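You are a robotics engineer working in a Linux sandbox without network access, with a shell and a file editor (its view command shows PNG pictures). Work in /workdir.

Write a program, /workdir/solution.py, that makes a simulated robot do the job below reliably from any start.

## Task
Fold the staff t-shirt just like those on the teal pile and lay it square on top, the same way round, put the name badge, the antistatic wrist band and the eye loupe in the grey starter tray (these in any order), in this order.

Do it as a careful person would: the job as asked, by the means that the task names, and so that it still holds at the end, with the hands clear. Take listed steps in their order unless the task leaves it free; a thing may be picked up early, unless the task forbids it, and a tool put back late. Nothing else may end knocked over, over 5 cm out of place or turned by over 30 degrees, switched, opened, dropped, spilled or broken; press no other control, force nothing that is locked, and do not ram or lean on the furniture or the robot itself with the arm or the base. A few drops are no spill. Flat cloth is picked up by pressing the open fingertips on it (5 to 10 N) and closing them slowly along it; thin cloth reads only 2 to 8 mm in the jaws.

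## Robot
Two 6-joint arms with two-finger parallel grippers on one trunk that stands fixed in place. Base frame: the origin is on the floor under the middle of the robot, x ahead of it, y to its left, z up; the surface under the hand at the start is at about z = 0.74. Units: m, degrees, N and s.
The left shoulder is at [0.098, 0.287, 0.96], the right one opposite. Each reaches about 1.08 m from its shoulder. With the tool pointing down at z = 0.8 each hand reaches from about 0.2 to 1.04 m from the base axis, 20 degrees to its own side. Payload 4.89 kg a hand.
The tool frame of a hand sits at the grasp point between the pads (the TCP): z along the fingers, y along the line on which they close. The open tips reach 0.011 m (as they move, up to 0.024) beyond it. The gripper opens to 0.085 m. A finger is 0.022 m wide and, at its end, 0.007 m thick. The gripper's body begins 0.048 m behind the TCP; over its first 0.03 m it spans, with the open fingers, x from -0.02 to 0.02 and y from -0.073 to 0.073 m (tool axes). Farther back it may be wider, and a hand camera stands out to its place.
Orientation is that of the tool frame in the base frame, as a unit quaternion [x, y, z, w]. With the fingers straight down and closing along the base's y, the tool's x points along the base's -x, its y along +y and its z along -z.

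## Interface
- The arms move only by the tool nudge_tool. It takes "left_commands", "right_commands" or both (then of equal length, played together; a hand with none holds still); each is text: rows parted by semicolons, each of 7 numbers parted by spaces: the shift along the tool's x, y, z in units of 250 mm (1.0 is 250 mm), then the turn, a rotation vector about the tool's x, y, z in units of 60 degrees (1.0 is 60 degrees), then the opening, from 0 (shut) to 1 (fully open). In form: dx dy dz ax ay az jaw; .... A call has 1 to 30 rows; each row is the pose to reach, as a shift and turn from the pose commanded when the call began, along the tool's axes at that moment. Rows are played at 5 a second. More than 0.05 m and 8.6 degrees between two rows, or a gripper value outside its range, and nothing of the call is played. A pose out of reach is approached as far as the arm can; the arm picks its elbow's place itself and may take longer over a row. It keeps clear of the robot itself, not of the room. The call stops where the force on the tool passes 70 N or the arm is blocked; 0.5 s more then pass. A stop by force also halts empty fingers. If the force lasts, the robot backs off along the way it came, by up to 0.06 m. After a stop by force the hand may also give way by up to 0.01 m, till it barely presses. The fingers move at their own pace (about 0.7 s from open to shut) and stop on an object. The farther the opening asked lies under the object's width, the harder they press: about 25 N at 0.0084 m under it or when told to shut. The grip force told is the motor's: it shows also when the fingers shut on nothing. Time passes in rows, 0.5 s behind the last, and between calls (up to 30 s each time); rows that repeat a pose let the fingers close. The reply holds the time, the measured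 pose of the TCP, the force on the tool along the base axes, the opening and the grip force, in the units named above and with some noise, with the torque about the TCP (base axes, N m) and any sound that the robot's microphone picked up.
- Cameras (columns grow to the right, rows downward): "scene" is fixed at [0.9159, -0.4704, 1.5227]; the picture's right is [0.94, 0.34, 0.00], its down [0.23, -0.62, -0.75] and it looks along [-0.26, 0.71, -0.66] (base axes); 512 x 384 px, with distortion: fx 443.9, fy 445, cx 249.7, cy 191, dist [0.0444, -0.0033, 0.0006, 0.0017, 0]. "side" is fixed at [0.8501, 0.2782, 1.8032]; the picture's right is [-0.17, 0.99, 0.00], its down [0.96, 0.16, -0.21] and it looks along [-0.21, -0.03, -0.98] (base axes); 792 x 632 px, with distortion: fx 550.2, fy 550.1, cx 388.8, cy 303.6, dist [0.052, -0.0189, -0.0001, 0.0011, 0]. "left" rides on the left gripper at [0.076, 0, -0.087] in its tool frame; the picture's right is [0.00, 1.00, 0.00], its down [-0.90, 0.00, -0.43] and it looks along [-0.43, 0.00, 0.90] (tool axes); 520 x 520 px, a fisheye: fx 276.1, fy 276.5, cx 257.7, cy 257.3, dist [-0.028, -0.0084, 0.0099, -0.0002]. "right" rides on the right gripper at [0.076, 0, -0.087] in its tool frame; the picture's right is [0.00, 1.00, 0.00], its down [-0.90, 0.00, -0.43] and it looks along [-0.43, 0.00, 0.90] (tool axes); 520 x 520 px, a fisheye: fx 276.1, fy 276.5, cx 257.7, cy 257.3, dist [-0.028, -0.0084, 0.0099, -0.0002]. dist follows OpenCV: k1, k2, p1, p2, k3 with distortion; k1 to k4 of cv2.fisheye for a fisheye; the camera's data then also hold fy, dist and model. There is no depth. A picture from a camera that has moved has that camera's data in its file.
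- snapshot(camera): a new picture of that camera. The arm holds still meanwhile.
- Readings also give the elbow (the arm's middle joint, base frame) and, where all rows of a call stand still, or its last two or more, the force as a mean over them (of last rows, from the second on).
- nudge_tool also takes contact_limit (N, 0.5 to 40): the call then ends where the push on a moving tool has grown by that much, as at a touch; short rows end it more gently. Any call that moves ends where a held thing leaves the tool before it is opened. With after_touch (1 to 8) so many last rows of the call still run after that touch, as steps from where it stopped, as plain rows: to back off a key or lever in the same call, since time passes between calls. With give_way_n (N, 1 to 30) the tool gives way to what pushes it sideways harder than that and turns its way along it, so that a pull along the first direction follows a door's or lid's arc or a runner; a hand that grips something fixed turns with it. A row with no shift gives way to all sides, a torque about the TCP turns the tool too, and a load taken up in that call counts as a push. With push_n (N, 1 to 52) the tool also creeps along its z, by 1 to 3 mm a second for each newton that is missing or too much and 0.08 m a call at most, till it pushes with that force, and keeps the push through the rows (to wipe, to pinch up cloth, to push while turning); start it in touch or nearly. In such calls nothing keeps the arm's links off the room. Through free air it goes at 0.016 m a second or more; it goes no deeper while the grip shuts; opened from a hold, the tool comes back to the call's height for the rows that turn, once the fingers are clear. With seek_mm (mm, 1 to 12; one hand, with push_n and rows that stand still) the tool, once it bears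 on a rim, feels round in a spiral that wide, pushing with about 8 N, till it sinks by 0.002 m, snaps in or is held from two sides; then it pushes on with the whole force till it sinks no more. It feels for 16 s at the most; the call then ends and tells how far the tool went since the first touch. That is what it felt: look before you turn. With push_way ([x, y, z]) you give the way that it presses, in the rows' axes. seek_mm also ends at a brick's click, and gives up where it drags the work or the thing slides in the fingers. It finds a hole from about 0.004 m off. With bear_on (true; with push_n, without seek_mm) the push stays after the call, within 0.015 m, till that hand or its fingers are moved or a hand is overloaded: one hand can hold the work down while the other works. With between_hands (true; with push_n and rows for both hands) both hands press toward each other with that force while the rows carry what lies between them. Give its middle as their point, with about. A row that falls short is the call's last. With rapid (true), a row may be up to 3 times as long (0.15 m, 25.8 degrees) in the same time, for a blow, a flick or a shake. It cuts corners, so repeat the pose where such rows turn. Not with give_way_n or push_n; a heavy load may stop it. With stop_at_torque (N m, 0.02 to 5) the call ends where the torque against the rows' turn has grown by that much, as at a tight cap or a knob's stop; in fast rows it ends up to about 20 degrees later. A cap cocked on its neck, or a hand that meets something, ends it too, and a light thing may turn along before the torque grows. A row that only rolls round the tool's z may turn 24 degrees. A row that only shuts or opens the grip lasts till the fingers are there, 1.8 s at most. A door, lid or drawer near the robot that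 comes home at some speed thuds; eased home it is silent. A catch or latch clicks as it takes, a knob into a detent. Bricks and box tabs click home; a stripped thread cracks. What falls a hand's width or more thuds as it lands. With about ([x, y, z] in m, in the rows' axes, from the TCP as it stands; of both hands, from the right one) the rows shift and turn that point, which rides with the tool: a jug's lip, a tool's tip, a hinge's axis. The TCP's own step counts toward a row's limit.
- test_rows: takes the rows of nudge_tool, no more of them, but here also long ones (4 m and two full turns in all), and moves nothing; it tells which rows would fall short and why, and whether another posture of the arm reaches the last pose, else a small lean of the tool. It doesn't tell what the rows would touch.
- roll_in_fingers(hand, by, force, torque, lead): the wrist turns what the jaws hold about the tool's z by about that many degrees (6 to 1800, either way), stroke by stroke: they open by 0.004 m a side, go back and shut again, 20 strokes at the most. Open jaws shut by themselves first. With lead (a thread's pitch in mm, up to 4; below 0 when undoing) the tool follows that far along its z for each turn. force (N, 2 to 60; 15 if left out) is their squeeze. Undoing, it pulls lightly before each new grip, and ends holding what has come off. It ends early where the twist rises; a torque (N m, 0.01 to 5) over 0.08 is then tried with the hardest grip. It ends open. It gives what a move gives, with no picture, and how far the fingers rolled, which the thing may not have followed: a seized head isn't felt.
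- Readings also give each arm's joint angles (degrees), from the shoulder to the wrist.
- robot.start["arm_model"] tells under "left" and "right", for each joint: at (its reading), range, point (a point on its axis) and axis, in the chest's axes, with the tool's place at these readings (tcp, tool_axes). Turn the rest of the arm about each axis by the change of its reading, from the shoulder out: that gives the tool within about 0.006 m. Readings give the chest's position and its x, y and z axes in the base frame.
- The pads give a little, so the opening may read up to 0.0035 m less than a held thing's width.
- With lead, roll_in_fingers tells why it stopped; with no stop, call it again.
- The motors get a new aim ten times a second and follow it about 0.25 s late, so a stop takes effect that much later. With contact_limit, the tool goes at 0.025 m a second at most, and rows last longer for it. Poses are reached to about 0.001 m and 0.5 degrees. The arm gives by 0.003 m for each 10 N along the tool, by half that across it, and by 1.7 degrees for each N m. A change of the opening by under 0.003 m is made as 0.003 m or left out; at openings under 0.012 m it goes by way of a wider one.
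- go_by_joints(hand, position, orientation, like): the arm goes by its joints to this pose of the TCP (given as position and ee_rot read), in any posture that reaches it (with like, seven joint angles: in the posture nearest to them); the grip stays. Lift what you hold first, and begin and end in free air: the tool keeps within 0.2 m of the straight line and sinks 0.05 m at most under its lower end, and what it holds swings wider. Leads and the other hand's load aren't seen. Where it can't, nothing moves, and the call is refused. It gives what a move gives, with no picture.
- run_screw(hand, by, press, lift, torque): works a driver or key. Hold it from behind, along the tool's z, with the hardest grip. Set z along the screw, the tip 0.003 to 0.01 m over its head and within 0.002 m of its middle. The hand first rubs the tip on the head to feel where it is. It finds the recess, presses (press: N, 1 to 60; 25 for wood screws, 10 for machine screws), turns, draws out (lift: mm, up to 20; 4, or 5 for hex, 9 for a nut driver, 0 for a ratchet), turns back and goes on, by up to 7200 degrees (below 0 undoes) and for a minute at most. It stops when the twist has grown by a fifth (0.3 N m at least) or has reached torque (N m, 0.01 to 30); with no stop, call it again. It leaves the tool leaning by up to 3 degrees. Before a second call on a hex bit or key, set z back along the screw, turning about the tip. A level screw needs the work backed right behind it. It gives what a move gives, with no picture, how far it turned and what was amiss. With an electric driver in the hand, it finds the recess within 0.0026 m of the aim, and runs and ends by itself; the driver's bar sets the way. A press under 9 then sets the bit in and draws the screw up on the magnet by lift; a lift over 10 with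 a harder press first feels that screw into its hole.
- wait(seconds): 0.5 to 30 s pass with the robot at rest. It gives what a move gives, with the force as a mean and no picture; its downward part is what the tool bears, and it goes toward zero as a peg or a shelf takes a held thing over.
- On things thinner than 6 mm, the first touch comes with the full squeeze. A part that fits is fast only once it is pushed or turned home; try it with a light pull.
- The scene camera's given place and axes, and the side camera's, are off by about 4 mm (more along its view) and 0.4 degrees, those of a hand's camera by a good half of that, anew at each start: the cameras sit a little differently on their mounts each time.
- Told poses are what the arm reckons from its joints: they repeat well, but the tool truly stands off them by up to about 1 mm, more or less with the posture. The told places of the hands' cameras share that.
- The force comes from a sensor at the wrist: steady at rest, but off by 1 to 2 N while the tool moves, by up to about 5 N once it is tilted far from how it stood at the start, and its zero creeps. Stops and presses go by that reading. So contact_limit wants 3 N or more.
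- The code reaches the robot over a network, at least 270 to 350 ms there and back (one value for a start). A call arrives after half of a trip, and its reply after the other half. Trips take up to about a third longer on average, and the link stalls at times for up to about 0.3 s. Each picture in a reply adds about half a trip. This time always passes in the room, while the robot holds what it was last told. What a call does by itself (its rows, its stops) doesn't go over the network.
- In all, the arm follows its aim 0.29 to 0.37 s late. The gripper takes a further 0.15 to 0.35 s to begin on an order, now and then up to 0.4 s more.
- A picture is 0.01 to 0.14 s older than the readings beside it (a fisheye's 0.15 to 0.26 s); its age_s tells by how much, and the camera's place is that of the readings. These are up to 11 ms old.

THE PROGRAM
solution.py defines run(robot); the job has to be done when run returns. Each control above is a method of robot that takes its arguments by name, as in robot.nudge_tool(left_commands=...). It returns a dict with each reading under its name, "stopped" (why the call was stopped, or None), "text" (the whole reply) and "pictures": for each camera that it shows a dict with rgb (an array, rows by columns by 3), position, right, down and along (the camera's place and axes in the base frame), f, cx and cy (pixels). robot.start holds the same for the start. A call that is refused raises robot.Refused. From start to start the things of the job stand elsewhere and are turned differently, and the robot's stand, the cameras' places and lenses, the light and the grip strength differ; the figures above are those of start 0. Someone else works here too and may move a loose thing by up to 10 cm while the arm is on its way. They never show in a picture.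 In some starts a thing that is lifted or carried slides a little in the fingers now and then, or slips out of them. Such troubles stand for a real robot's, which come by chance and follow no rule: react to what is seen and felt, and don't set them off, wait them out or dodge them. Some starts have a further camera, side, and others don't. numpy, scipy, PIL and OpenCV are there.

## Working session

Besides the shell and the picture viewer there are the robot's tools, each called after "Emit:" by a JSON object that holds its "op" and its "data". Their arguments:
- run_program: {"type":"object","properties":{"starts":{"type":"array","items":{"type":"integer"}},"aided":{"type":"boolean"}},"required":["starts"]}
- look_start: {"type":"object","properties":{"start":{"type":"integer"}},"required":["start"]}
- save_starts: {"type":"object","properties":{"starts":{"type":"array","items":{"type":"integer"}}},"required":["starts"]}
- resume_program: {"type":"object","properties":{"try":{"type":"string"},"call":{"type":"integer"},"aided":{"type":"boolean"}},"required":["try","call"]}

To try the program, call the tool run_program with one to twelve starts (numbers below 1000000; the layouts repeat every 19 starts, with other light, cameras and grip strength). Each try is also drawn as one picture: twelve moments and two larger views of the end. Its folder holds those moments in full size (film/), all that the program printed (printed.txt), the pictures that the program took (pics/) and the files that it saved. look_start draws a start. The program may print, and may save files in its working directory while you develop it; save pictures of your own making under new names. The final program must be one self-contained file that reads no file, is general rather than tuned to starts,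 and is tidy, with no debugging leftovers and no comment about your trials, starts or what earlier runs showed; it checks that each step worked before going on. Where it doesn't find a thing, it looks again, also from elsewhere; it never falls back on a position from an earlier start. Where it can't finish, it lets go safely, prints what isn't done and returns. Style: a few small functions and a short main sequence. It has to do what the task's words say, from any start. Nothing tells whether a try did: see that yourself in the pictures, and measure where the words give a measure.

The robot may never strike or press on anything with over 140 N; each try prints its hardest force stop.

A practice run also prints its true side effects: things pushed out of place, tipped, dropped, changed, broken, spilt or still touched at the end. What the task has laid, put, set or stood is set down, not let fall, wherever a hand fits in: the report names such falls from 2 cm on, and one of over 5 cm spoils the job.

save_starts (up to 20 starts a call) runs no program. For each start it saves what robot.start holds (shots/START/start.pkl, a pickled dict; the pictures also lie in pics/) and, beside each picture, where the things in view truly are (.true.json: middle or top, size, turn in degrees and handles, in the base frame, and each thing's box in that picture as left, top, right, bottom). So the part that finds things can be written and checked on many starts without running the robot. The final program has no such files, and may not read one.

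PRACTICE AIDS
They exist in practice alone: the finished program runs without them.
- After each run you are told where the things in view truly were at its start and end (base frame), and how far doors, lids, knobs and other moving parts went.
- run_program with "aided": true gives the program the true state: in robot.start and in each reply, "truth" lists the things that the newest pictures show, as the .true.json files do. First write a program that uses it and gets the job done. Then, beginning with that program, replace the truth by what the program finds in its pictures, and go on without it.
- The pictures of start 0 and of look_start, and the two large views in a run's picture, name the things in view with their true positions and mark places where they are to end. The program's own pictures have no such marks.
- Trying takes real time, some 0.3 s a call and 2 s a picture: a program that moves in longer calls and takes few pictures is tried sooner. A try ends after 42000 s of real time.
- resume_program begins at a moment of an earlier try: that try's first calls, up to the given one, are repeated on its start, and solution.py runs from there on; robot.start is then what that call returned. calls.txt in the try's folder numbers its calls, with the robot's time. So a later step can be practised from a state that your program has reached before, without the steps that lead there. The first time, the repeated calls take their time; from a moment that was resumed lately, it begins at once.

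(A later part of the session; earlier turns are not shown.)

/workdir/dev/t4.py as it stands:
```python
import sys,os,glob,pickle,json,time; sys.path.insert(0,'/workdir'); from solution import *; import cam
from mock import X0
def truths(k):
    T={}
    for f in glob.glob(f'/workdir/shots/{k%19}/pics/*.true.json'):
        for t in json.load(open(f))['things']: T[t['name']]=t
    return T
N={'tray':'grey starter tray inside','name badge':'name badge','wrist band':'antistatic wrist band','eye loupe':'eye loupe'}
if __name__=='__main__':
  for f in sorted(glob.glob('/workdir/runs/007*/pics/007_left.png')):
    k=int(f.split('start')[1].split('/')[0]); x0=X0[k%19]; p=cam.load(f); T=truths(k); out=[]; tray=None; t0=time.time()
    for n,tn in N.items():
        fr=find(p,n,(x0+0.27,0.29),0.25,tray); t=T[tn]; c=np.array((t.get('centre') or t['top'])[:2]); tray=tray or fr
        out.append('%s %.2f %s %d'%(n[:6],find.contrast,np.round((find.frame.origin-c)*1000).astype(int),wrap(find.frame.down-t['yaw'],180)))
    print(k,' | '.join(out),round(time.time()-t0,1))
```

```bash
cd /workdir; cat dev/m1.py; cat dev/pair.py; cat src/x8.py; cat dev/paths.py; ls runs | sed 's/_.*//' | uniq -c | tail -30
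```

```text
"""Dry run of the shirt's motions with made-up sightings; with --rec writes src/x8.py, which has the robot test the paths."""
import sys,os; sys.path.insert(0,'/workdir'); import solution as S, numpy as np, cam, inspect
from mock import Mock,X0
from t4 import truths,N
os.makedirs('/tmp/mock',exist_ok=True); os.chdir('/tmp/mock'); S.QUIET=True; S.show=lambda *a,**k:None; S.fill_tray=lambda *a:[]; S.report=lambda a,p,t:S.survey(a,p.frame.origin+[0.02,0],0.38)
S.log=lambda *a:print('    ',*[np.round(x,3) if not isinstance(x,str) else x for x in a]) if a[0] in('x',) else None
PY={1:-.619,2:-.596,10:-.617,13:-.618,15:-.605,16:-.627,17:-.564,18:-.534}
sp=S.slide_pile; play=S.Arms.play; REC=[]
def rec(a,paths,**o):
    who=[f.function for f in inspect.stack()[1:6] if f.function not in('go','rec','slide','<lambda>')][:2]
    n=len(next(iter(paths.values()))); idx=np.unique(np.linspace(0,n-1,min(n,12)).astype(int))
    if who[0]!='press' and set(f.function for f in inspect.stack()[1:8])&set(os.environ.get('ONLY','run').split(',')):
        out={}
        for h in S.SIDE:
            P=[(a.place(h),a.rot(h))]+[paths[h][i][:2] if h in paths else (a.place(h),a.rot(h)) for i in idx]
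            out[h]=[np.round([*(p-r.apply([0,0,S.TIP])),*r.as_quat()],3).tolist() for p,r in P]
        REC.append((k,'/'.join(who),out))
    return play(a,paths,**o)
S.Arms.play=rec
for k in [int(a) for a in sys.argv[1:] if a[0]!='-']:
    k%=19; m=Mock(k,'--rec' in sys.argv); x0=m.x0; T=truths(k); own=T['teal staff t-shirt']['own_corners']; st={}
    S.front_edge=lambda v:x0
    S.find=lambda p,n,*a,**kw:S.Frame((T[N[n]].get('centre') or T[N[n]]['top'])[:2],T[N[n]]['yaw']%180)
    S.lobe=lambda v,c,a:(np.array(own[2][:2]),145)
    S.cuff_of=lambda *a:None
    def tip(v,c,t):
        if t[1]==9: return np.array([min(x0+0.25,0.74),0.03]),10
        f=st['flat']; return (f.world((0.338,0.192)),f.down) if f.local(t)[1]<0.4 else (f.world((0.222,0.68)),f.down+45)
    S.tip_of=lambda v,c,t:(np.array([t[0]+0.12,t[1]-0.09]),0) if t[0]<max(x0+0.055,0.38) and t[1]!=9 else tip(v,c,t)
    def mo(v,c,b,p,g,s,t): st['n']=st.get('n',0)+1; st['flat']=g; return g,0
    S.match_outline=mo
    S.View.cloth=lambda s,w=None:np.ones(s.seen.shape,bool); S.log=S.log
    S.View.lettering=lambda s,c:[np.zeros((100*(st['n']%2),2))]*2
    S.printed_patch=lambda v:np.linalg.norm(v.xy-[x0+.23,-.63],axis=-1)<.1
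    def init(s,*p): s.height=0.039; s.frame=S.Frame((x0+.226+float(os.environ.get('DX',0)),PY.get(k,-.634)),181); s.size=np.array([.283,.353]); s.home=s.frame
    S.Pile.__init__=init
    def slide(a,p,g): st['goal']=g; sp(a,p,g)
    S.slide_pile=slide
    def locate(s,v,w): s.frame=S.Frame(w,181)
    S.Pile.follow=locate
    S.edge=lambda f,p,ax,sg,span:np.array([1,1])*sg*(0.143 if p is not None else float(os.environ.get('HALF',0.126)) if ax==0 else st['len']/2)
    def fo(s,v,c,g):
        st['len']=0.37 if 'len' in st else 0.67
        s.frame=g; s.points=None; s.widths=np.array([.27,.27]); s.length=st['len']; s.skew=s.sticking=0
    S.Folded.__init__=fo
    S.V.update(eval(os.environ.get('VAR','{}')))
    print('== start',k,x0); S.run(m); print('time',round(m.t),'calls',m.n)
if '--rec' in sys.argv:
    open('/workdir/src/x8.py','w').write('REC = '+repr(REC)+'''
import re, os
def run(robot):
    s = robot.start
    part = 0
    for k, who, out in REC:
        c = {}
        for h, P in out.items():
            back = Rotation.from_quat(s[h + '_ee_rot']).inv()
            c[h + '_commands'] = '; '.join(' '.join('%.4f' % v for v in [*back.apply(np.array(p[:3]) - s[h + '_position']) / 0.25, *(back * Rotation.from_quat(p[3:])).as_rotvec(degrees=True) / 60, 0.5]) for p in P)
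        try:
            t = robot.test_rows(**c)['text']
        except robot.Refused as e:
            t = 'REFUSED short ' + str(e)
        open('trace.txt', 'a').write(repr((k, who, t, out['left'][-1][:3], out['right'][-1][:3])) + '\\n')
''')
    print(len(REC))
import sys,glob,re,numpy as np; sys.path.insert(0,'/workdir/dev')
from kin import fk,ik,Rot,AM
RAD=np.array([.06,.055,.055,.042,.042,.042,.045,.03])
def caps(h,q):
    P,R,pts,ax=fk(h,q); off=pts[1]-pts[0]; e2=pts[3]+off*0.95
    return np.array([(pts[0],pts[1]),(pts[1],e2),(e2,pts[3]),(pts[3],pts[4]),(pts[4],pts[5]),(pts[5],pts[6]),(pts[6],P-R[:,2]*0.06),(P+R@[0.076,0,-0.087],P+R@[0.04,0,-0.11])])
def gap(ql,qr):
    t=np.linspace(0,1,14)[None,:,None]
    a,b=[c[:,:1]+(c[:,1:]-c[:,:1])*t for c in(caps('left',ql),caps('right',qr))]
    d=np.linalg.norm(a[:,None,:,None]-b[None,:,None],axis=-1).min((2,3))-RAD[:,None]-RAD[None]
    return d.min(),np.unravel_index(d.argmin(),d.shape)
def solve(h,p,r,q=None):
    if q is None:
        q=np.array(AM[h]['at'],float); P0,R0,_,_=fk(h,q); r0=Rot.from_matrix(R0); d=(r0.inv()*r).as_rotvec()
        for t in (0.25,0.5,0.75): q,e,_=ik(h,P0+(np.array(p)-P0)*t,r0*Rot.from_rotvec(d*t),q,25)
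    return ik(h,np.array(p),r,q,25)[0]
if __name__=='__main__':
    exec(open('/workdir/src/x8.py').readline()); rows=[]
    for k,who,out in REC:
        q={h:None for h in out}; G=[]
        for i in range(len(out['left'])):
            for h in out: q[h]=solve(h,out[h][i][:3],Rot.from_quat(out[h][i][3:]),q[h])
            G.append((*gap(q['left'],q['right']),out['left'][i][:3],out['right'][i][:3]))
        g=min(G); rows.append((round(g[0],3),tuple(map(int,g[1])),k,who,g[2],g[3]))
    for r in sorted(rows)[:int(sys.argv[1])]: print(*r)
REC = [(15, '27,60,0.015 draw_back/fold_onto_pile', {'left': [[0.396, -0.323, 0.823, 0.701, 0.713, -0.0, 0.0], [0.394, -0.321, 0.827, 0.7, 0.712, -0.057, -0.015], [0.391, -0.32, 0.83, 0.696, 0.708, -0.114, -0.029], [0.389, -0.319, 0.833, 0.69, 0.702, -0.17, -0.044], [0.387, -0.317, 0.835, 0.682, 0.694, -0.226, -0.058], [0.369, -0.318, 0.835, 0.682, 0.694, -0.226, -0.058], [0.351, -0.318, 0.834, 0.682, 0.694, -0.226, -0.058], [0.333, -0.318, 0.833, 0.682, 0.694, -0.226, -0.058], [0.315, -0.319, 0.832, 0.682, 0.694, -0.226, -0.058], [0.305, -0.319, 0.826, 0.682, 0.694, -0.226, -0.058], [0.295, -0.319, 0.82, 0.682, 0.694, -0.226, -0.058]], 'right': [[0.4, -0.547, 0.823, 0.701, 0.713, -0.0, -0.0], [0.395, -0.547, 0.827, 0.701, 0.713, -0.0, -0.0], [0.39, -0.547, 0.831, 0.701, 0.713, -0.0, -0.0], [0.386, -0.547, 0.834, 0.701, 0.713, -0.0, -0.0], [0.381, -0.547, 0.838, 0.701, 0.713, 0.0, -0.0], [0.364, -0.548, 0.837, 0.701, 0.713, -0.002, -0.006], [0.346, -0.548, 0.836, 0.701, 0.713, -0.004, -0.012], [0.328, -0.548, 0.836, 0.701, 0.713, -0.006, -0.019], [0.311, -0.549, 0.835, 0.701, 0.713, -0.008, -0.025], [0.302, -0.55, 0.829, 0.7, 0.712, -0.014, -0.05], [0.293, -0.551, 0.823, 0.699, 0.711, -0.021, -0.076]]}), (15, '27,60,0.015 let_go/draw_back',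 {'left': [[0.295, -0.319, 0.82, 0.682, 0.694, -0.226, -0.058], [0.295, -0.319, 0.82, 0.682, 0.694, -0.226, -0.058], [0.295, -0.319, 0.82, 0.682, 0.694, -0.226, -0.058], [0.295, -0.319, 0.82, 0.682, 0.694, -0.226, -0.058], [0.28, -0.319, 0.82, 0.682, 0.694, -0.226, -0.058], [0.289, -0.314, 0.848, 0.682, 0.694, -0.226, -0.058], [0.298, -0.308, 0.875, 0.682, 0.694, -0.226, -0.058], [0.307, -0.303, 0.903, 0.682, 0.694, -0.226, -0.058]], 'right': [[0.293, -0.55, 0.823, 0.699, 0.711, -0.021, -0.076], [0.293, -0.55, 0.823, 0.699, 0.711, -0.021, -0.076], [0.293, -0.55, 0.823, 0.699, 0.711, -0.021, -0.076], [0.293, -0.55, 0.823, 0.699, 0.711, -0.021, -0.076], [0.279, -0.551, 0.822, 0.697, 0.709, -0.024, -0.102], [0.282, -0.553, 0.852, 0.698, 0.71, -0.023, -0.093], [0.284, -0.555, 0.882, 0.698, 0.711, -0.022, -0.084], [0.287, -0.556, 0.912, 0.699, 0.711, -0.021, -0.076]]}), (13, '27,60,0.015 draw_back/fold_onto_pile', {'left': [[0.394, -0.22, 0.823, 0.701, 0.713, 0.0, -0.0], [0.391, -0.219, 0.827, 0.7, 0.712, -0.057, -0.015], [0.389, -0.218, 0.83, 0.696, 0.708, -0.114, -0.029], [0.387, -0.216, 0.833, 0.69, 0.702, -0.17, -0.044], [0.385, -0.215, 0.835, 0.682, 0.694, -0.226, -0.058], [0.367, -0.215, 0.835, 0.682, 0.694, -0.226, -0.058], [0.349, -0.216, 0.834, 0.682, 0.694, -0.226, -0.058], [0.331, -0.216, 0.833, 0.682, 0.694, -0.226, -0.058], [0.313, -0.216, 0.832, 0.682, 0.694, -0.226, -0.058], [0.303, -0.216, 0.826, 0.682, 0.694, -0.226, -0.058], [0.293, -0.217, 0.82, 0.682, 0.694, -0.226, -0.058]], 'right': [[0.398, -0.444, 0.823, 0.701, 0.713, 0.0, 0.0], [0.393, -0.444, 0.827, 0.701, 0.713, 0.0, 0.0], [0.388, -0.444, 0.831, 0.701, 0.713, 0.0, 0.0], [0.384, -0.445, 0.834, 0.701, 0.713, 0.0, 0.0], [0.379, -0.445, 0.838, 0.701, 0.713, -0.0, -0.0], [0.362, -0.445, 0.837, 0.701, 0.713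, -0.012, -0.015], [0.345, -0.445, 0.836, 0.7, 0.713, -0.024, -0.031], [0.328, -0.446, 0.836, 0.7, 0.712, -0.037, -0.046], [0.311, -0.446, 0.835, 0.699, 0.711, -0.049, -0.061], [0.302, -0.447, 0.828, 0.697, 0.709, -0.065, -0.082], [0.294, -0.447, 0.822, 0.695, 0.707, -0.08, -0.103]]}), (13, '27,60,0.015 let_go/draw_back', {'left': [[0.293, -0.216, 0.82, 0.682, 0.694, -0.226, -0.058], [0.293, -0.216, 0.82, 0.682, 0.694, -0.226, -0.058], [0.293, -0.216, 0.82, 0.682, 0.694, -0.226, -0.058], [0.293, -0.216, 0.82, 0.682, 0.694, -0.226, -0.058], [0.278, -0.217, 0.82, 0.682, 0.694, -0.226, -0.058], [0.287, -0.211, 0.848, 0.682, 0.694, -0.226, -0.058], [0.296, -0.206, 0.875, 0.682, 0.694, -0.226, -0.058], [0.305, -0.2, 0.903, 0.682, 0.694, -0.226, -0.058]], 'right': [[0.294, -0.447, 0.822, 0.695, 0.707, -0.08, -0.103], [0.294, -0.447, 0.822, 0.695, 0.707, -0.08, -0.103], [0.294, -0.447, 0.822, 0.695, 0.707, -0.08, -0.103], [0.294, -0.447, 0.822, 0.695, 0.707, -0.08, -0.103], [0.28, -0.447, 0.822, 0.692, 0.704, -0.095, -0.124], [0.285, -0.448, 0.851, 0.693, 0.705, -0.09, -0.117], [0.291, -0.449, 0.88, 0.694, 0.706, -0.085, -0.11], [0.297, -0.449, 0.91, 0.695, 0.707, -0.08, -0.103]]}), (15, '33,60,0.015 draw_back/fold_onto_pile', {'left': [[0.396, -0.323, 0.823, 0.701, 0.713, -0.0, 0.0], [0.394, -0.321, 0.826, 0.7, 0.712, -0.056, -0.014], [0.393, -0.32, 0.828, 0.696, 0.709, -0.111, -0.029], [0.392, -0.319, 0.831, 0.69, 0.703, -0.166, -0.043], [0.39, -0.318, 0.832, 0.682, 0.694, -0.221, -0.057], [0.389, -0.316, 0.834, 0.672, 0.684, -0.275, -0.071], [0.371, -0.317, 0.833, 0.672, 0.684, -0.275, -0.071], [0.353, -0.317, 0.833, 0.672, 0.684, -0.275, -0.071], [0.335, -0.317, 0.832, 0.672, 0.684, -0.275, -0.071], [0.317, -0.318, 0.831, 0.672, 0.684, -0.275, -0.071], [0.307, -0.318, 0.825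, 0.672, 0.684, -0.275, -0.071], [0.297, -0.318, 0.819, 0.672, 0.684, -0.275, -0.071]], 'right': [[0.4, -0.547, 0.823, 0.701, 0.713, -0.0, -0.0], [0.396, -0.547, 0.826, 0.701, 0.713, -0.0, -0.0], [0.392, -0.547, 0.829, 0.701, 0.713, -0.0, -0.0], [0.389, -0.547, 0.832, 0.701, 0.713, -0.0, -0.0], [0.385, -0.547, 0.835, 0.701, 0.713, -0.0, -0.0], [0.381, -0.547, 0.838, 0.701, 0.713, 0.0, -0.0], [0.364, -0.548, 0.837, 0.701, 0.713, -0.002, -0.006], [0.346, -0.548, 0.836, 0.701, 0.713, -0.004, -0.012], [0.328, -0.548, 0.836, 0.701, 0.713, -0.006, -0.019], [0.311, -0.549, 0.835, 0.701, 0.713, -0.008, -0.025], [0.302, -0.55, 0.829, 0.7, 0.712, -0.014, -0.05], [0.293, -0.551, 0.823, 0.699, 0.711, -0.021, -0.076]]}), (15, '33,60,0.015 let_go/draw_back', {'left': [[0.297, -0.318, 0.819, 0.672, 0.684, -0.275, -0.071], [0.297, -0.318, 0.819, 0.672, 0.684, -0.275, -0.071], [0.297, -0.318, 0.819, 0.672, 0.684, -0.275, -0.071], [0.297, -0.318, 0.819, 0.672, 0.684, -0.275, -0.071], [0.282, -0.318, 0.819, 0.672, 0.684, -0.275, -0.071], [0.293, -0.312, 0.845, 0.672, 0.684, -0.275, -0.071], [0.304, -0.305, 0.872, 0.672, 0.684, -0.275, -0.071], [0.314, -0.298, 0.898, 0.672, 0.684, -0.275, -0.071]], 'right': [[0.293, -0.55, 0.823, 0.699, 0.711, -0.021, -0.076], [0.293, -0.55, 0.823, 0.699, 0.711, -0.021, -0.076], [0.293, -0.55, 0.823, 0.699, 0.711, -0.021, -0.076], [0.293, -0.55, 0.823, 0.699, 0.711, -0.021, -0.076], [0.279, -0.551, 0.822, 0.697, 0.709, -0.024, -0.102], [0.282, -0.553, 0.852, 0.698, 0.71, -0.023, -0.093], [0.284, -0.555, 0.882, 0.698, 0.711, -0.022, -0.084], [0.287, -0.556, 0.912, 0.699, 0.711, -0.021, -0.076]]}), (13, '33,60,0.015 draw_back/fold_onto_pile', {'left': [[0.394, -0.22, 0.823, 0.701, 0.713, 0.0, -0.0], [0.392, -0.219, 0.826, 0.7, 0.712, -0.056, -0.014], [0.391,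 -0.218, 0.828, 0.696, 0.709, -0.111, -0.029], [0.39, -0.216, 0.831, 0.69, 0.703, -0.166, -0.043], [0.388, -0.215, 0.832, 0.682, 0.694, -0.221, -0.057], [0.387, -0.214, 0.834, 0.672, 0.684, -0.275, -0.071], [0.369, -0.214, 0.833, 0.672, 0.684, -0.275, -0.071], [0.351, -0.215, 0.833, 0.672, 0.684, -0.275, -0.071], [0.333, -0.215, 0.832, 0.672, 0.684, -0.275, -0.071], [0.315, -0.215, 0.831, 0.672, 0.684, -0.275, -0.071], [0.305, -0.215, 0.825, 0.672, 0.684, -0.275, -0.071], [0.295, -0.216, 0.819, 0.672, 0.684, -0.275, -0.071]], 'right': [[0.398, -0.444, 0.823, 0.701, 0.713, 0.0, 0.0], [0.394, -0.444, 0.826, 0.701, 0.713, 0.0, 0.0], [0.39, -0.444, 0.829, 0.701, 0.713, 0.0, 0.0], [0.387, -0.444, 0.832, 0.701, 0.713, 0.0, 0.0], [0.383, -0.445, 0.835, 0.701, 0.713, 0.0, 0.0], [0.379, -0.445, 0.838, 0.701, 0.713, -0.0, -0.0], [0.362, -0.445, 0.837, 0.701, 0.713, -0.012, -0.015], [0.345, -0.445, 0.836, 0.7, 0.713, -0.024, -0.031], [0.328, -0.446, 0.836, 0.7, 0.712, -0.037, -0.046], [0.311, -0.446, 0.835, 0.699, 0.711, -0.049, -0.061], [0.302, -0.447, 0.828, 0.697, 0.709, -0.065, -0.082], [0.294, -0.447, 0.822, 0.695, 0.707, -0.08, -0.103]]}), (13, '33,60,0.015 let_go/draw_back', {'left': [[0.295, -0.215, 0.819, 0.672, 0.684, -0.275, -0.071], [0.295, -0.215, 0.819, 0.672, 0.684, -0.275, -0.071], [0.295, -0.215, 0.819, 0.672, 0.684, -0.275, -0.071], [0.295, -0.215, 0.819, 0.672, 0.684, -0.275, -0.071], [0.28, -0.216, 0.819, 0.672, 0.684, -0.275, -0.071], [0.291, -0.209, 0.845, 0.672, 0.684, -0.275, -0.071], [0.302, -0.203, 0.872, 0.672, 0.684, -0.275, -0.071], [0.312, -0.196, 0.898, 0.672, 0.684, -0.275, -0.071]], 'right': [[0.294, -0.447, 0.822, 0.695, 0.707, -0.08, -0.103], [0.294, -0.447, 0.822, 0.695, 0.707, -0.08, -0.103], [0.294, -0.447, 0.822, 0.695, 0.707, -0.08, -0.103],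 [0.294, -0.447, 0.822, 0.695, 0.707, -0.08, -0.103], [0.28, -0.447, 0.822, 0.692, 0.704, -0.095, -0.124], [0.285, -0.448, 0.851, 0.693, 0.705, -0.09, -0.117], [0.291, -0.449, 0.88, 0.694, 0.706, -0.085, -0.11], [0.297, -0.449, 0.91, 0.695, 0.707, -0.08, -0.103]]}), (15, '33,75,0.015 draw_back/fold_onto_pile', {'left': [[0.396, -0.323, 0.823, 0.701, 0.713, -0.0, 0.0], [0.395, -0.322, 0.826, 0.7, 0.712, -0.05, -0.028], [0.394, -0.321, 0.828, 0.696, 0.709, -0.1, -0.057], [0.393, -0.321, 0.831, 0.69, 0.703, -0.15, -0.085], [0.391, -0.32, 0.832, 0.682, 0.694, -0.199, -0.112], [0.39, -0.319, 0.834, 0.672, 0.684, -0.247, -0.14], [0.372, -0.32, 0.833, 0.672, 0.684, -0.247, -0.14], [0.354, -0.32, 0.833, 0.672, 0.684, -0.247, -0.14], [0.336, -0.32, 0.832, 0.672, 0.684, -0.247, -0.14], [0.318, -0.321, 0.831, 0.672, 0.684, -0.247, -0.14], [0.308, -0.321, 0.825, 0.672, 0.684, -0.247, -0.14], [0.298, -0.321, 0.819, 0.672, 0.684, -0.247, -0.14]], 'right': [[0.4, -0.547, 0.823, 0.701, 0.713, -0.0, -0.0], [0.396, -0.547, 0.826, 0.701, 0.713, -0.0, -0.0], [0.392, -0.547, 0.829, 0.701, 0.713, -0.0, -0.0< truncated 21382 characters >.707, -0.08, -0.103], [0.28, -0.447, 0.822, 0.692, 0.704, -0.095, -0.124], [0.285, -0.448, 0.851, 0.693, 0.705, -0.09, -0.117], [0.291, -0.449, 0.88, 0.694, 0.706, -0.085, -0.11], [0.297, -0.449, 0.91, 0.695, 0.707, -0.08, -0.103]]}), (15, '33,90,0.025 draw_back/fold_onto_pile', {'left': [[0.396, -0.323, 0.823, 0.701, 0.713, -0.0, 0.0], [0.395, -0.323, 0.826, 0.7, 0.712, -0.041, -0.04], [0.394, -0.323, 0.828, 0.696, 0.709, -0.082, -0.081], [0.393, -0.323, 0.831, 0.69, 0.703, -0.123, -0.121], [0.392, -0.323, 0.832, 0.682, 0.694, -0.163, -0.16], [0.391, -0.323, 0.834, 0.672, 0.684, -0.203, -0.199], [0.373, -0.323, 0.833, 0.672, 0.684, -0.203, -0.199], [0.355, -0.324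, 0.833, 0.672, 0.684, -0.203, -0.199], [0.337, -0.324, 0.832, 0.672, 0.684, -0.203, -0.199], [0.319, -0.324, 0.831, 0.672, 0.684, -0.203, -0.199], [0.309, -0.324, 0.825, 0.672, 0.684, -0.203, -0.199], [0.299, -0.324, 0.819, 0.672, 0.684, -0.203, -0.199]], 'right': [[0.4, -0.547, 0.823, 0.701, 0.713, -0.0, -0.0], [0.396, -0.547, 0.826, 0.701, 0.713, -0.0, -0.0], [0.392, -0.547, 0.829, 0.701, 0.713, -0.0, -0.0], [0.389, -0.547, 0.832, 0.701, 0.713, -0.0, -0.0], [0.385, -0.547, 0.835, 0.701, 0.713, -0.0, -0.0], [0.381, -0.547, 0.838, 0.701, 0.713, 0.0, -0.0], [0.364, -0.548, 0.837, 0.701, 0.713, -0.002, -0.006], [0.346, -0.548, 0.836, 0.701, 0.713, -0.004, -0.012], [0.328, -0.548, 0.836, 0.701, 0.713, -0.006, -0.019], [0.311, -0.549, 0.835, 0.701, 0.713, -0.008, -0.025], [0.302, -0.55, 0.829, 0.7, 0.712, -0.014, -0.05], [0.293, -0.551, 0.823, 0.699, 0.711, -0.021, -0.076]]}), (15, '33,90,0.025 let_go/draw_back', {'left': [[0.299, -0.324, 0.819, 0.672, 0.684, -0.203, -0.199], [0.299, -0.324, 0.819, 0.672, 0.684, -0.203, -0.199], [0.299, -0.324, 0.819, 0.672, 0.684, -0.203, -0.199], [0.299, -0.324, 0.819, 0.672, 0.684, -0.203, -0.199], [0.286, -0.325, 0.819, 0.672, 0.684, -0.203, -0.199], [0.274, -0.325, 0.819, 0.672, 0.684, -0.203, -0.199], [0.286, -0.325, 0.845, 0.672, 0.684, -0.203, -0.199], [0.299, -0.324, 0.872, 0.672, 0.684, -0.203, -0.199], [0.312, -0.324, 0.898, 0.672, 0.684, -0.203, -0.199]], 'right': [[0.293, -0.55, 0.823, 0.699, 0.711, -0.021, -0.076], [0.293, -0.55, 0.823, 0.699, 0.711, -0.021, -0.076], [0.293, -0.55, 0.823, 0.699, 0.711, -0.021, -0.076], [0.293, -0.55, 0.823, 0.699, 0.711, -0.021, -0.076], [0.281, -0.551, 0.823, 0.698, 0.71, -0.021, -0.089], [0.269, -0.552, 0.822, 0.697, 0.709, -0.022, -0.102], [0.272, -0.553, 0.852, 0.698, 0.71, -0.022, -0.093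], [0.274, -0.555, 0.882, 0.698, 0.711, -0.021, -0.085], [0.277, -0.556, 0.912, 0.699, 0.711, -0.021, -0.076]]}), (13, '33,90,0.025 draw_back/fold_onto_pile', {'left': [[0.394, -0.22, 0.823, 0.701, 0.713, 0.0, -0.0], [0.393, -0.22, 0.826, 0.7, 0.712, -0.041, -0.04], [0.392, -0.22, 0.828, 0.696, 0.709, -0.082, -0.081], [0.391, -0.22, 0.831, 0.69, 0.703, -0.123, -0.121], [0.39, -0.22, 0.832, 0.682, 0.694, -0.163, -0.16], [0.389, -0.22, 0.834, 0.672, 0.684, -0.203, -0.199], [0.371, -0.221, 0.833, 0.672, 0.684, -0.203, -0.199], [0.353, -0.221, 0.833, 0.672, 0.684, -0.203, -0.199], [0.335, -0.221, 0.832, 0.672, 0.684, -0.203, -0.199], [0.317, -0.222, 0.831, 0.672, 0.684, -0.203, -0.199], [0.307, -0.222, 0.825, 0.672, 0.684, -0.203, -0.199], [0.297, -0.222, 0.819, 0.672, 0.684, -0.203, -0.199]], 'right': [[0.398, -0.444, 0.823, 0.701, 0.713, 0.0, 0.0], [0.394, -0.444, 0.826, 0.701, 0.713, 0.0, 0.0], [0.39, -0.444, 0.829, 0.701, 0.713, 0.0, 0.0], [0.387, -0.444, 0.832, 0.701, 0.713, 0.0, 0.0], [0.383, -0.445, 0.835, 0.701, 0.713, 0.0, 0.0], [0.379, -0.445, 0.838, 0.701, 0.713, -0.0, -0.0], [0.362, -0.445, 0.837, 0.701, 0.713, -0.012, -0.015], [0.345, -0.445, 0.836, 0.7, 0.713, -0.024, -0.031], [0.328, -0.446, 0.836, 0.7, 0.712, -0.037, -0.046], [0.311, -0.446, 0.835, 0.699, 0.711, -0.049, -0.061], [0.302, -0.447, 0.828, 0.697, 0.709, -0.065, -0.082], [0.294, -0.447, 0.822, 0.695, 0.707, -0.08, -0.103]]}), (13, '33,90,0.025 let_go/draw_back', {'left': [[0.297, -0.222, 0.819, 0.672, 0.684, -0.203, -0.199], [0.297, -0.222, 0.819, 0.672, 0.684, -0.203, -0.199], [0.297, -0.222, 0.819, 0.672, 0.684, -0.203, -0.199], [0.297, -0.222, 0.819, 0.672, 0.684, -0.203, -0.199], [0.284, -0.222, 0.819, 0.672, 0.684, -0.203, -0.199], [0.272, -0.222, 0.819, 0.672, 0.684, -0.203, -0.199], [0.284,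 -0.222, 0.845, 0.672, 0.684, -0.203, -0.199], [0.297, -0.222, 0.872, 0.672, 0.684, -0.203, -0.199], [0.31, -0.222, 0.898, 0.672, 0.684, -0.203, -0.199]], 'right': [[0.294, -0.447, 0.822, 0.695, 0.707, -0.08, -0.103], [0.294, -0.447, 0.822, 0.695, 0.707, -0.08, -0.103], [0.294, -0.447, 0.822, 0.695, 0.707, -0.08, -0.103], [0.294, -0.447, 0.822, 0.695, 0.707, -0.08, -0.103], [0.282, -0.447, 0.822, 0.692, 0.704, -0.095, -0.124], [0.271, -0.448, 0.821, 0.689, 0.701, -0.11, -0.146], [0.276, -0.448, 0.851, 0.691, 0.703, -0.1, -0.131], [0.281, -0.449, 0.88, 0.693, 0.705, -0.09, -0.117], [0.287, -0.45, 0.91, 0.695, 0.707, -0.08, -0.103]]}), (15, '27,75,0.0 draw_back/fold_onto_pile', {'left': [[0.396, -0.323, 0.823, 0.701, 0.713, -0.0, 0.0], [0.394, -0.322, 0.827, 0.7, 0.712, -0.051, -0.029], [0.392, -0.321, 0.83, 0.696, 0.708, -0.102, -0.058], [0.39, -0.321, 0.833, 0.69, 0.702, -0.153, -0.087], [0.388, -0.32, 0.835, 0.682, 0.694, -0.203, -0.115], [0.37, -0.32, 0.835, 0.682, 0.694, -0.203, -0.115], [0.352, -0.321, 0.834, 0.682, 0.694, -0.203, -0.115], [0.334, -0.321, 0.833, 0.682, 0.694, -0.203, -0.115], [0.316, -0.321, 0.832, 0.682, 0.694, -0.203, -0.115], [0.306, -0.322, 0.826, 0.682, 0.694, -0.203, -0.115], [0.296, -0.322, 0.82, 0.682, 0.694, -0.203, -0.115]], 'right': [[0.4, -0.547, 0.823, 0.701, 0.713, -0.0, -0.0], [0.395, -0.547, 0.827, 0.701, 0.713, -0.0, -0.0], [0.39, -0.547, 0.831, 0.701, 0.713, -0.0, -0.0], [0.386, -0.547, 0.834, 0.701, 0.713, -0.0, -0.0], [0.381, -0.547, 0.838, 0.701, 0.713, 0.0, -0.0], [0.364, -0.548, 0.837, 0.701, 0.713, -0.002, -0.006], [0.346, -0.548, 0.836, 0.701, 0.713, -0.004, -0.012], [0.328, -0.548, 0.836, 0.701, 0.713, -0.006, -0.019], [0.311, -0.549, 0.835, 0.701, 0.713, -0.008, -0.025], [0.302, -0.55, 0.829, 0.7, 0.712, -0.014, -0.05], [0.293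, -0.551, 0.823, 0.699, 0.711, -0.021, -0.076]]}), (15, '27,75,0.0 let_go/draw_back', {'left': [[0.296, -0.322, 0.82, 0.682, 0.694, -0.203, -0.115], [0.296, -0.322, 0.82, 0.682, 0.694, -0.203, -0.115], [0.296, -0.322, 0.82, 0.682, 0.694, -0.203, -0.115], [0.296, -0.322, 0.82, 0.682, 0.694, -0.203, -0.115], [0.296, -0.322, 0.82, 0.682, 0.694, -0.203, -0.115], [0.306, -0.319, 0.848, 0.682, 0.694, -0.203, -0.115], [0.316, -0.316, 0.875, 0.682, 0.694, -0.203, -0.115], [0.327, -0.313, 0.903, 0.682, 0.694, -0.203, -0.115]], 'right': [[0.293, -0.55, 0.823, 0.699, 0.711, -0.021, -0.076], [0.293, -0.55, 0.823, 0.699, 0.711, -0.021, -0.076], [0.293, -0.55, 0.823, 0.699, 0.711, -0.021, -0.076], [0.293, -0.55, 0.823, 0.699, 0.711, -0.021, -0.076], [0.293, -0.55, 0.823, 0.699, 0.711, -0.021, -0.076], [0.296, -0.552, 0.852, 0.699, 0.711, -0.021, -0.076], [0.299, -0.554, 0.882, 0.699, 0.711, -0.021, -0.076], [0.302, -0.556, 0.912, 0.699, 0.711, -0.021, -0.076]]}), (13, '27,75,0.0 draw_back/fold_onto_pile', {'left': [[0.394, -0.22, 0.823, 0.701, 0.713, 0.0, -0.0], [0.392, -0.22, 0.827, 0.7, 0.712, -0.051, -0.029], [0.39, -0.219, 0.83, 0.696, 0.708, -0.102, -0.058], [0.388, -0.218, 0.833, 0.69, 0.702, -0.153, -0.087], [0.386, -0.218, 0.835, 0.682, 0.694, -0.203, -0.115], [0.368, -0.218, 0.835, 0.682, 0.694, -0.203, -0.115], [0.35, -0.218, 0.834, 0.682, 0.694, -0.203, -0.115], [0.332, -0.219, 0.833, 0.682, 0.694, -0.203, -0.115], [0.314, -0.219, 0.832, 0.682, 0.694, -0.203, -0.115], [0.304, -0.219, 0.826, 0.682, 0.694, -0.203, -0.115], [0.294, -0.219, 0.82, 0.682, 0.694, -0.203, -0.115]], 'right': [[0.398, -0.444, 0.823, 0.701, 0.713, 0.0, 0.0], [0.393, -0.444, 0.827, 0.701, 0.713, 0.0, 0.0], [0.388, -0.444, 0.831, 0.701, 0.713, 0.0, 0.0], [0.384, -0.445, 0.834, 0.701, 0.713, 0.0, 0.0], [0.379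, -0.445, 0.838, 0.701, 0.713, -0.0, -0.0], [0.362, -0.445, 0.837, 0.701, 0.713, -0.012, -0.015], [0.345, -0.445, 0.836, 0.7, 0.713, -0.024, -0.031], [0.328, -0.446, 0.836, 0.7, 0.712, -0.037, -0.046], [0.311, -0.446, 0.835, 0.699, 0.711, -0.049, -0.061], [0.302, -0.447, 0.828, 0.697, 0.709, -0.065, -0.082], [0.294, -0.447, 0.822, 0.695, 0.707, -0.08, -0.103]]}), (13, '27,75,0.0 let_go/draw_back', {'left': [[0.294, -0.219, 0.82, 0.682, 0.694, -0.203, -0.115], [0.294, -0.219, 0.82, 0.682, 0.694, -0.203, -0.115], [0.294, -0.219, 0.82, 0.682, 0.694, -0.203, -0.115], [0.294, -0.219, 0.82, 0.682, 0.694, -0.203, -0.115], [0.294, -0.219, 0.82, 0.682, 0.694, -0.203, -0.115], [0.304, -0.216, 0.848, 0.682, 0.694, -0.203, -0.115], [0.314, -0.213, 0.875, 0.682, 0.694, -0.203, -0.115], [0.325, -0.21, 0.903, 0.682, 0.694, -0.203, -0.115]], 'right': [[0.294, -0.447, 0.822, 0.695, 0.707, -0.08, -0.103], [0.294, -0.447, 0.822, 0.695, 0.707, -0.08, -0.103], [0.294, -0.447, 0.822, 0.695, 0.707, -0.08, -0.103], [0.294, -0.447, 0.822, 0.695, 0.707, -0.08, -0.103], [0.294, -0.447, 0.822, 0.695, 0.707, -0.08, -0.103], [0.3, -0.448, 0.851, 0.695, 0.707, -0.08, -0.103], [0.306, -0.448, 0.881, 0.695, 0.707, -0.08, -0.103], [0.312, -0.449, 0.91, 0.695, 0.707, -0.08, -0.103]]}), (15, '39,45,0.015 draw_back/fold_onto_pile', {'left': [[0.396, -0.323, 0.823, 0.701, 0.713, -0.0, 0.0], [0.394, -0.321, 0.826, 0.699, 0.712, -0.068, 0.001], [0.393, -0.318, 0.828, 0.694, 0.707, -0.136, 0.001], [0.391, -0.316, 0.83, 0.686, 0.698, -0.203, 0.002], [0.39, -0.314, 0.832, 0.675, 0.687, -0.269, 0.002], [0.388, -0.312, 0.833, 0.661, 0.672, -0.334, 0.003], [0.37, -0.313, 0.832, 0.661, 0.672, -0.334, 0.003], [0.352, -0.313, 0.831, 0.661, 0.672, -0.334, 0.003], [0.334, -0.313, 0.83, 0.661, 0.672, -0.334, 0.003], [0.316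, -0.313, 0.83, 0.661, 0.672, -0.334, 0.003], [0.306, -0.314, 0.824, 0.661, 0.672, -0.334, 0.003], [0.296, -0.314, 0.818, 0.661, 0.672, -0.334, 0.003]], 'right': [[0.4, -0.547, 0.823, 0.701, 0.713, -0.0, -0.0], [0.396, -0.547, 0.826, 0.701, 0.713, -0.0, -0.0], [0.392, -0.547, 0.829, 0.701, 0.713, -0.0, -0.0], [0.389, -0.547, 0.832, 0.701, 0.713, -0.0, -0.0], [0.385, -0.547, 0.835, 0.701, 0.713, -0.0, -0.0], [0.381, -0.547, 0.838, 0.701, 0.713, 0.0, -0.0], [0.364, -0.548, 0.837, 0.701, 0.713, -0.002, -0.006], [0.346, -0.548, 0.836, 0.701, 0.713, -0.004, -0.012], [0.328, -0.548, 0.836, 0.701, 0.713, -0.006, -0.019], [0.311, -0.549, 0.835, 0.701, 0.713, -0.008, -0.025], [0.302, -0.55, 0.829, 0.7, 0.712, -0.014, -0.05], [0.293, -0.551, 0.823, 0.699, 0.711, -0.021, -0.076]]}), (15, '39,45,0.015 let_go/draw_back', {'left': [[0.296, -0.314, 0.818, 0.661, 0.672, -0.334, 0.003], [0.296, -0.314, 0.818, 0.661, 0.672, -0.334, 0.003], [0.296, -0.314, 0.818, 0.661, 0.672, -0.334, 0.003], [0.296, -0.314, 0.818, 0.661, 0.672, -0.334, 0.003], [0.281, -0.314, 0.818, 0.661, 0.672, -0.334, 0.003], [0.291, -0.303, 0.843, 0.661, 0.672, -0.334, 0.003], [0.302, -0.293, 0.867, 0.661, 0.672, -0.334, 0.003], [0.312, -0.282, 0.892, 0.661, 0.672, -0.334, 0.003]], 'right': [[0.293, -0.55, 0.823, 0.699, 0.711, -0.021, -0.076], [0.293, -0.55, 0.823, 0.699, 0.711, -0.021, -0.076], [0.293, -0.55, 0.823, 0.699, 0.711, -0.021, -0.076], [0.293, -0.55, 0.823, 0.699, 0.711, -0.021, -0.076], [0.279, -0.551, 0.822, 0.697, 0.709, -0.024, -0.102], [0.282, -0.553, 0.852, 0.698, 0.71, -0.023, -0.093], [0.284, -0.555, 0.882, 0.698, 0.711, -0.022, -0.084], [0.287, -0.556, 0.912, 0.699, 0.711, -0.021, -0.076]]}), (13, '39,45,0.015 draw_back/fold_onto_pile', {'left': [[0.394, -0.22, 0.823, 0.701, 0.713, 0.0, -0.0], [0.392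, -0.218, 0.826, 0.699, 0.712, -0.068, 0.001], [0.391, -0.216, 0.828, 0.694, 0.707, -0.136, 0.001], [0.389, -0.214, 0.83, 0.686, 0.698, -0.203, 0.002], [0.388, -0.212, 0.832, 0.675, 0.687, -0.269, 0.002], [0.386, -0.21, 0.833, 0.661, 0.672, -0.334, 0.003], [0.368, -0.21, 0.832, 0.661, 0.672, -0.334, 0.003], [0.35, -0.21, 0.831, 0.661, 0.672, -0.334, 0.003], [0.332, -0.211, 0.83, 0.661, 0.672, -0.334, 0.003], [0.314, -0.211, 0.83, 0.661, 0.672, -0.334, 0.003], [0.304, -0.211, 0.824, 0.661, 0.672, -0.334, 0.003], [0.294, -0.211, 0.818, 0.661, 0.672, -0.334, 0.003]], 'right': [[0.398, -0.444, 0.823, 0.701, 0.713, 0.0, 0.0], [0.394, -0.444, 0.826, 0.701, 0.713, 0.0, 0.0], [0.39, -0.444, 0.829, 0.701, 0.713, 0.0, 0.0], [0.387, -0.444, 0.832, 0.701, 0.713, 0.0, 0.0], [0.383, -0.445, 0.835, 0.701, 0.713, 0.0, 0.0], [0.379, -0.445, 0.838, 0.701, 0.713, -0.0, -0.0], [0.362, -0.445, 0.837, 0.701, 0.713, -0.012, -0.015], [0.345, -0.445, 0.836, 0.7, 0.713, -0.024, -0.031], [0.328, -0.446, 0.836, 0.7, 0.712, -0.037, -0.046], [0.311, -0.446, 0.835, 0.699, 0.711, -0.049, -0.061], [0.302, -0.447, 0.828, 0.697, 0.709, -0.065, -0.082], [0.294, -0.447, 0.822, 0.695, 0.707, -0.08, -0.103]]}), (13, '39,45,0.015 let_go/draw_back', {'left': [[0.294, -0.211, 0.818, 0.661, 0.672, -0.334, 0.003], [0.294, -0.211, 0.818, 0.661, 0.672, -0.334, 0.003], [0.294, -0.211, 0.818, 0.661, 0.672, -0.334, 0.003], [0.294, -0.211, 0.818, 0.661, 0.672, -0.334, 0.003], [0.279, -0.212, 0.818, 0.661, 0.672, -0.334, 0.003], [0.289, -0.201, 0.843, 0.661, 0.672, -0.334, 0.003], [0.299, -0.19, 0.867, 0.661, 0.672, -0.334, 0.003], [0.31, -0.18, 0.892, 0.661, 0.672, -0.334, 0.003]], 'right': [[0.294, -0.447, 0.822, 0.695, 0.707, -0.08, -0.103], [0.294, -0.447, 0.822, 0.695, 0.707, -0.08, -0.103], [0.294, -0.447, 0.822, 0.695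, 0.707, -0.08, -0.103], [0.294, -0.447, 0.822, 0.695, 0.707, -0.08, -0.103], [0.28, -0.447, 0.822, 0.692, 0.704, -0.095, -0.124], [0.285, -0.448, 0.851, 0.693, 0.705, -0.09, -0.117], [0.291, -0.449, 0.88, 0.694, 0.706, -0.085, -0.11], [0.297, -0.449, 0.91, 0.695, 0.707, -0.08, -0.103]]})]
import re, os
def run(robot):
    s = robot.start
    part = 0
    for k, who, out in REC:
        c = {}
        for h, P in out.items():
            back = Rotation.from_quat(s[h + '_ee_rot']).inv()
            c[h + '_commands'] = '; '.join(' '.join('%.4f' % v for v in [*back.apply(np.array(p[:3]) - s[h + '_position']) / 0.25, *(back * Rotation.from_quat(p[3:])).as_rotvec(degrees=True) / 60, 0.5]) for p in P)
        try:
            t = robot.test_rows(**c)['text']
        except robot.Refused as e:
            t = 'REFUSED short ' + str(e)
        open('trace.txt', 'a').write(repr((k, who, t, out['left'][-1][:3], out['right'][-1][:3])) + '\n')
import sys,glob,re
R=[eval(l) for f in glob.glob(f'/workdir/runs/{sys.argv[1]}_start*/trace.txt') for l in open(f)]
for r in sorted(R,key=lambda r:(r[1],r[0])):
    if r[2]!='every row is in reach':
        print(r[0],r[1],' | '.join(re.sub(r' would fall short: row|\(\d is at the shoulder\)|; (no|another).*|short by | m and.*| hand','',l) for l in r[2].split('\n'))[:150],r[3],r[4])
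print(len(R))
      6 016
      1 017
      6 018
      1 019
     12 020
      1 021
     12 022
      1 023
     12 024
      1 025
      1 026
      1 027
      1 028
      1 029
      1 030
      1 031
      1 032
      1 033
      1 034
      1 035
      1 036
      1 037
      1 038
      1 039
      1 040
      1 041
     12 042
      1 043
      1 044
      1 045
```

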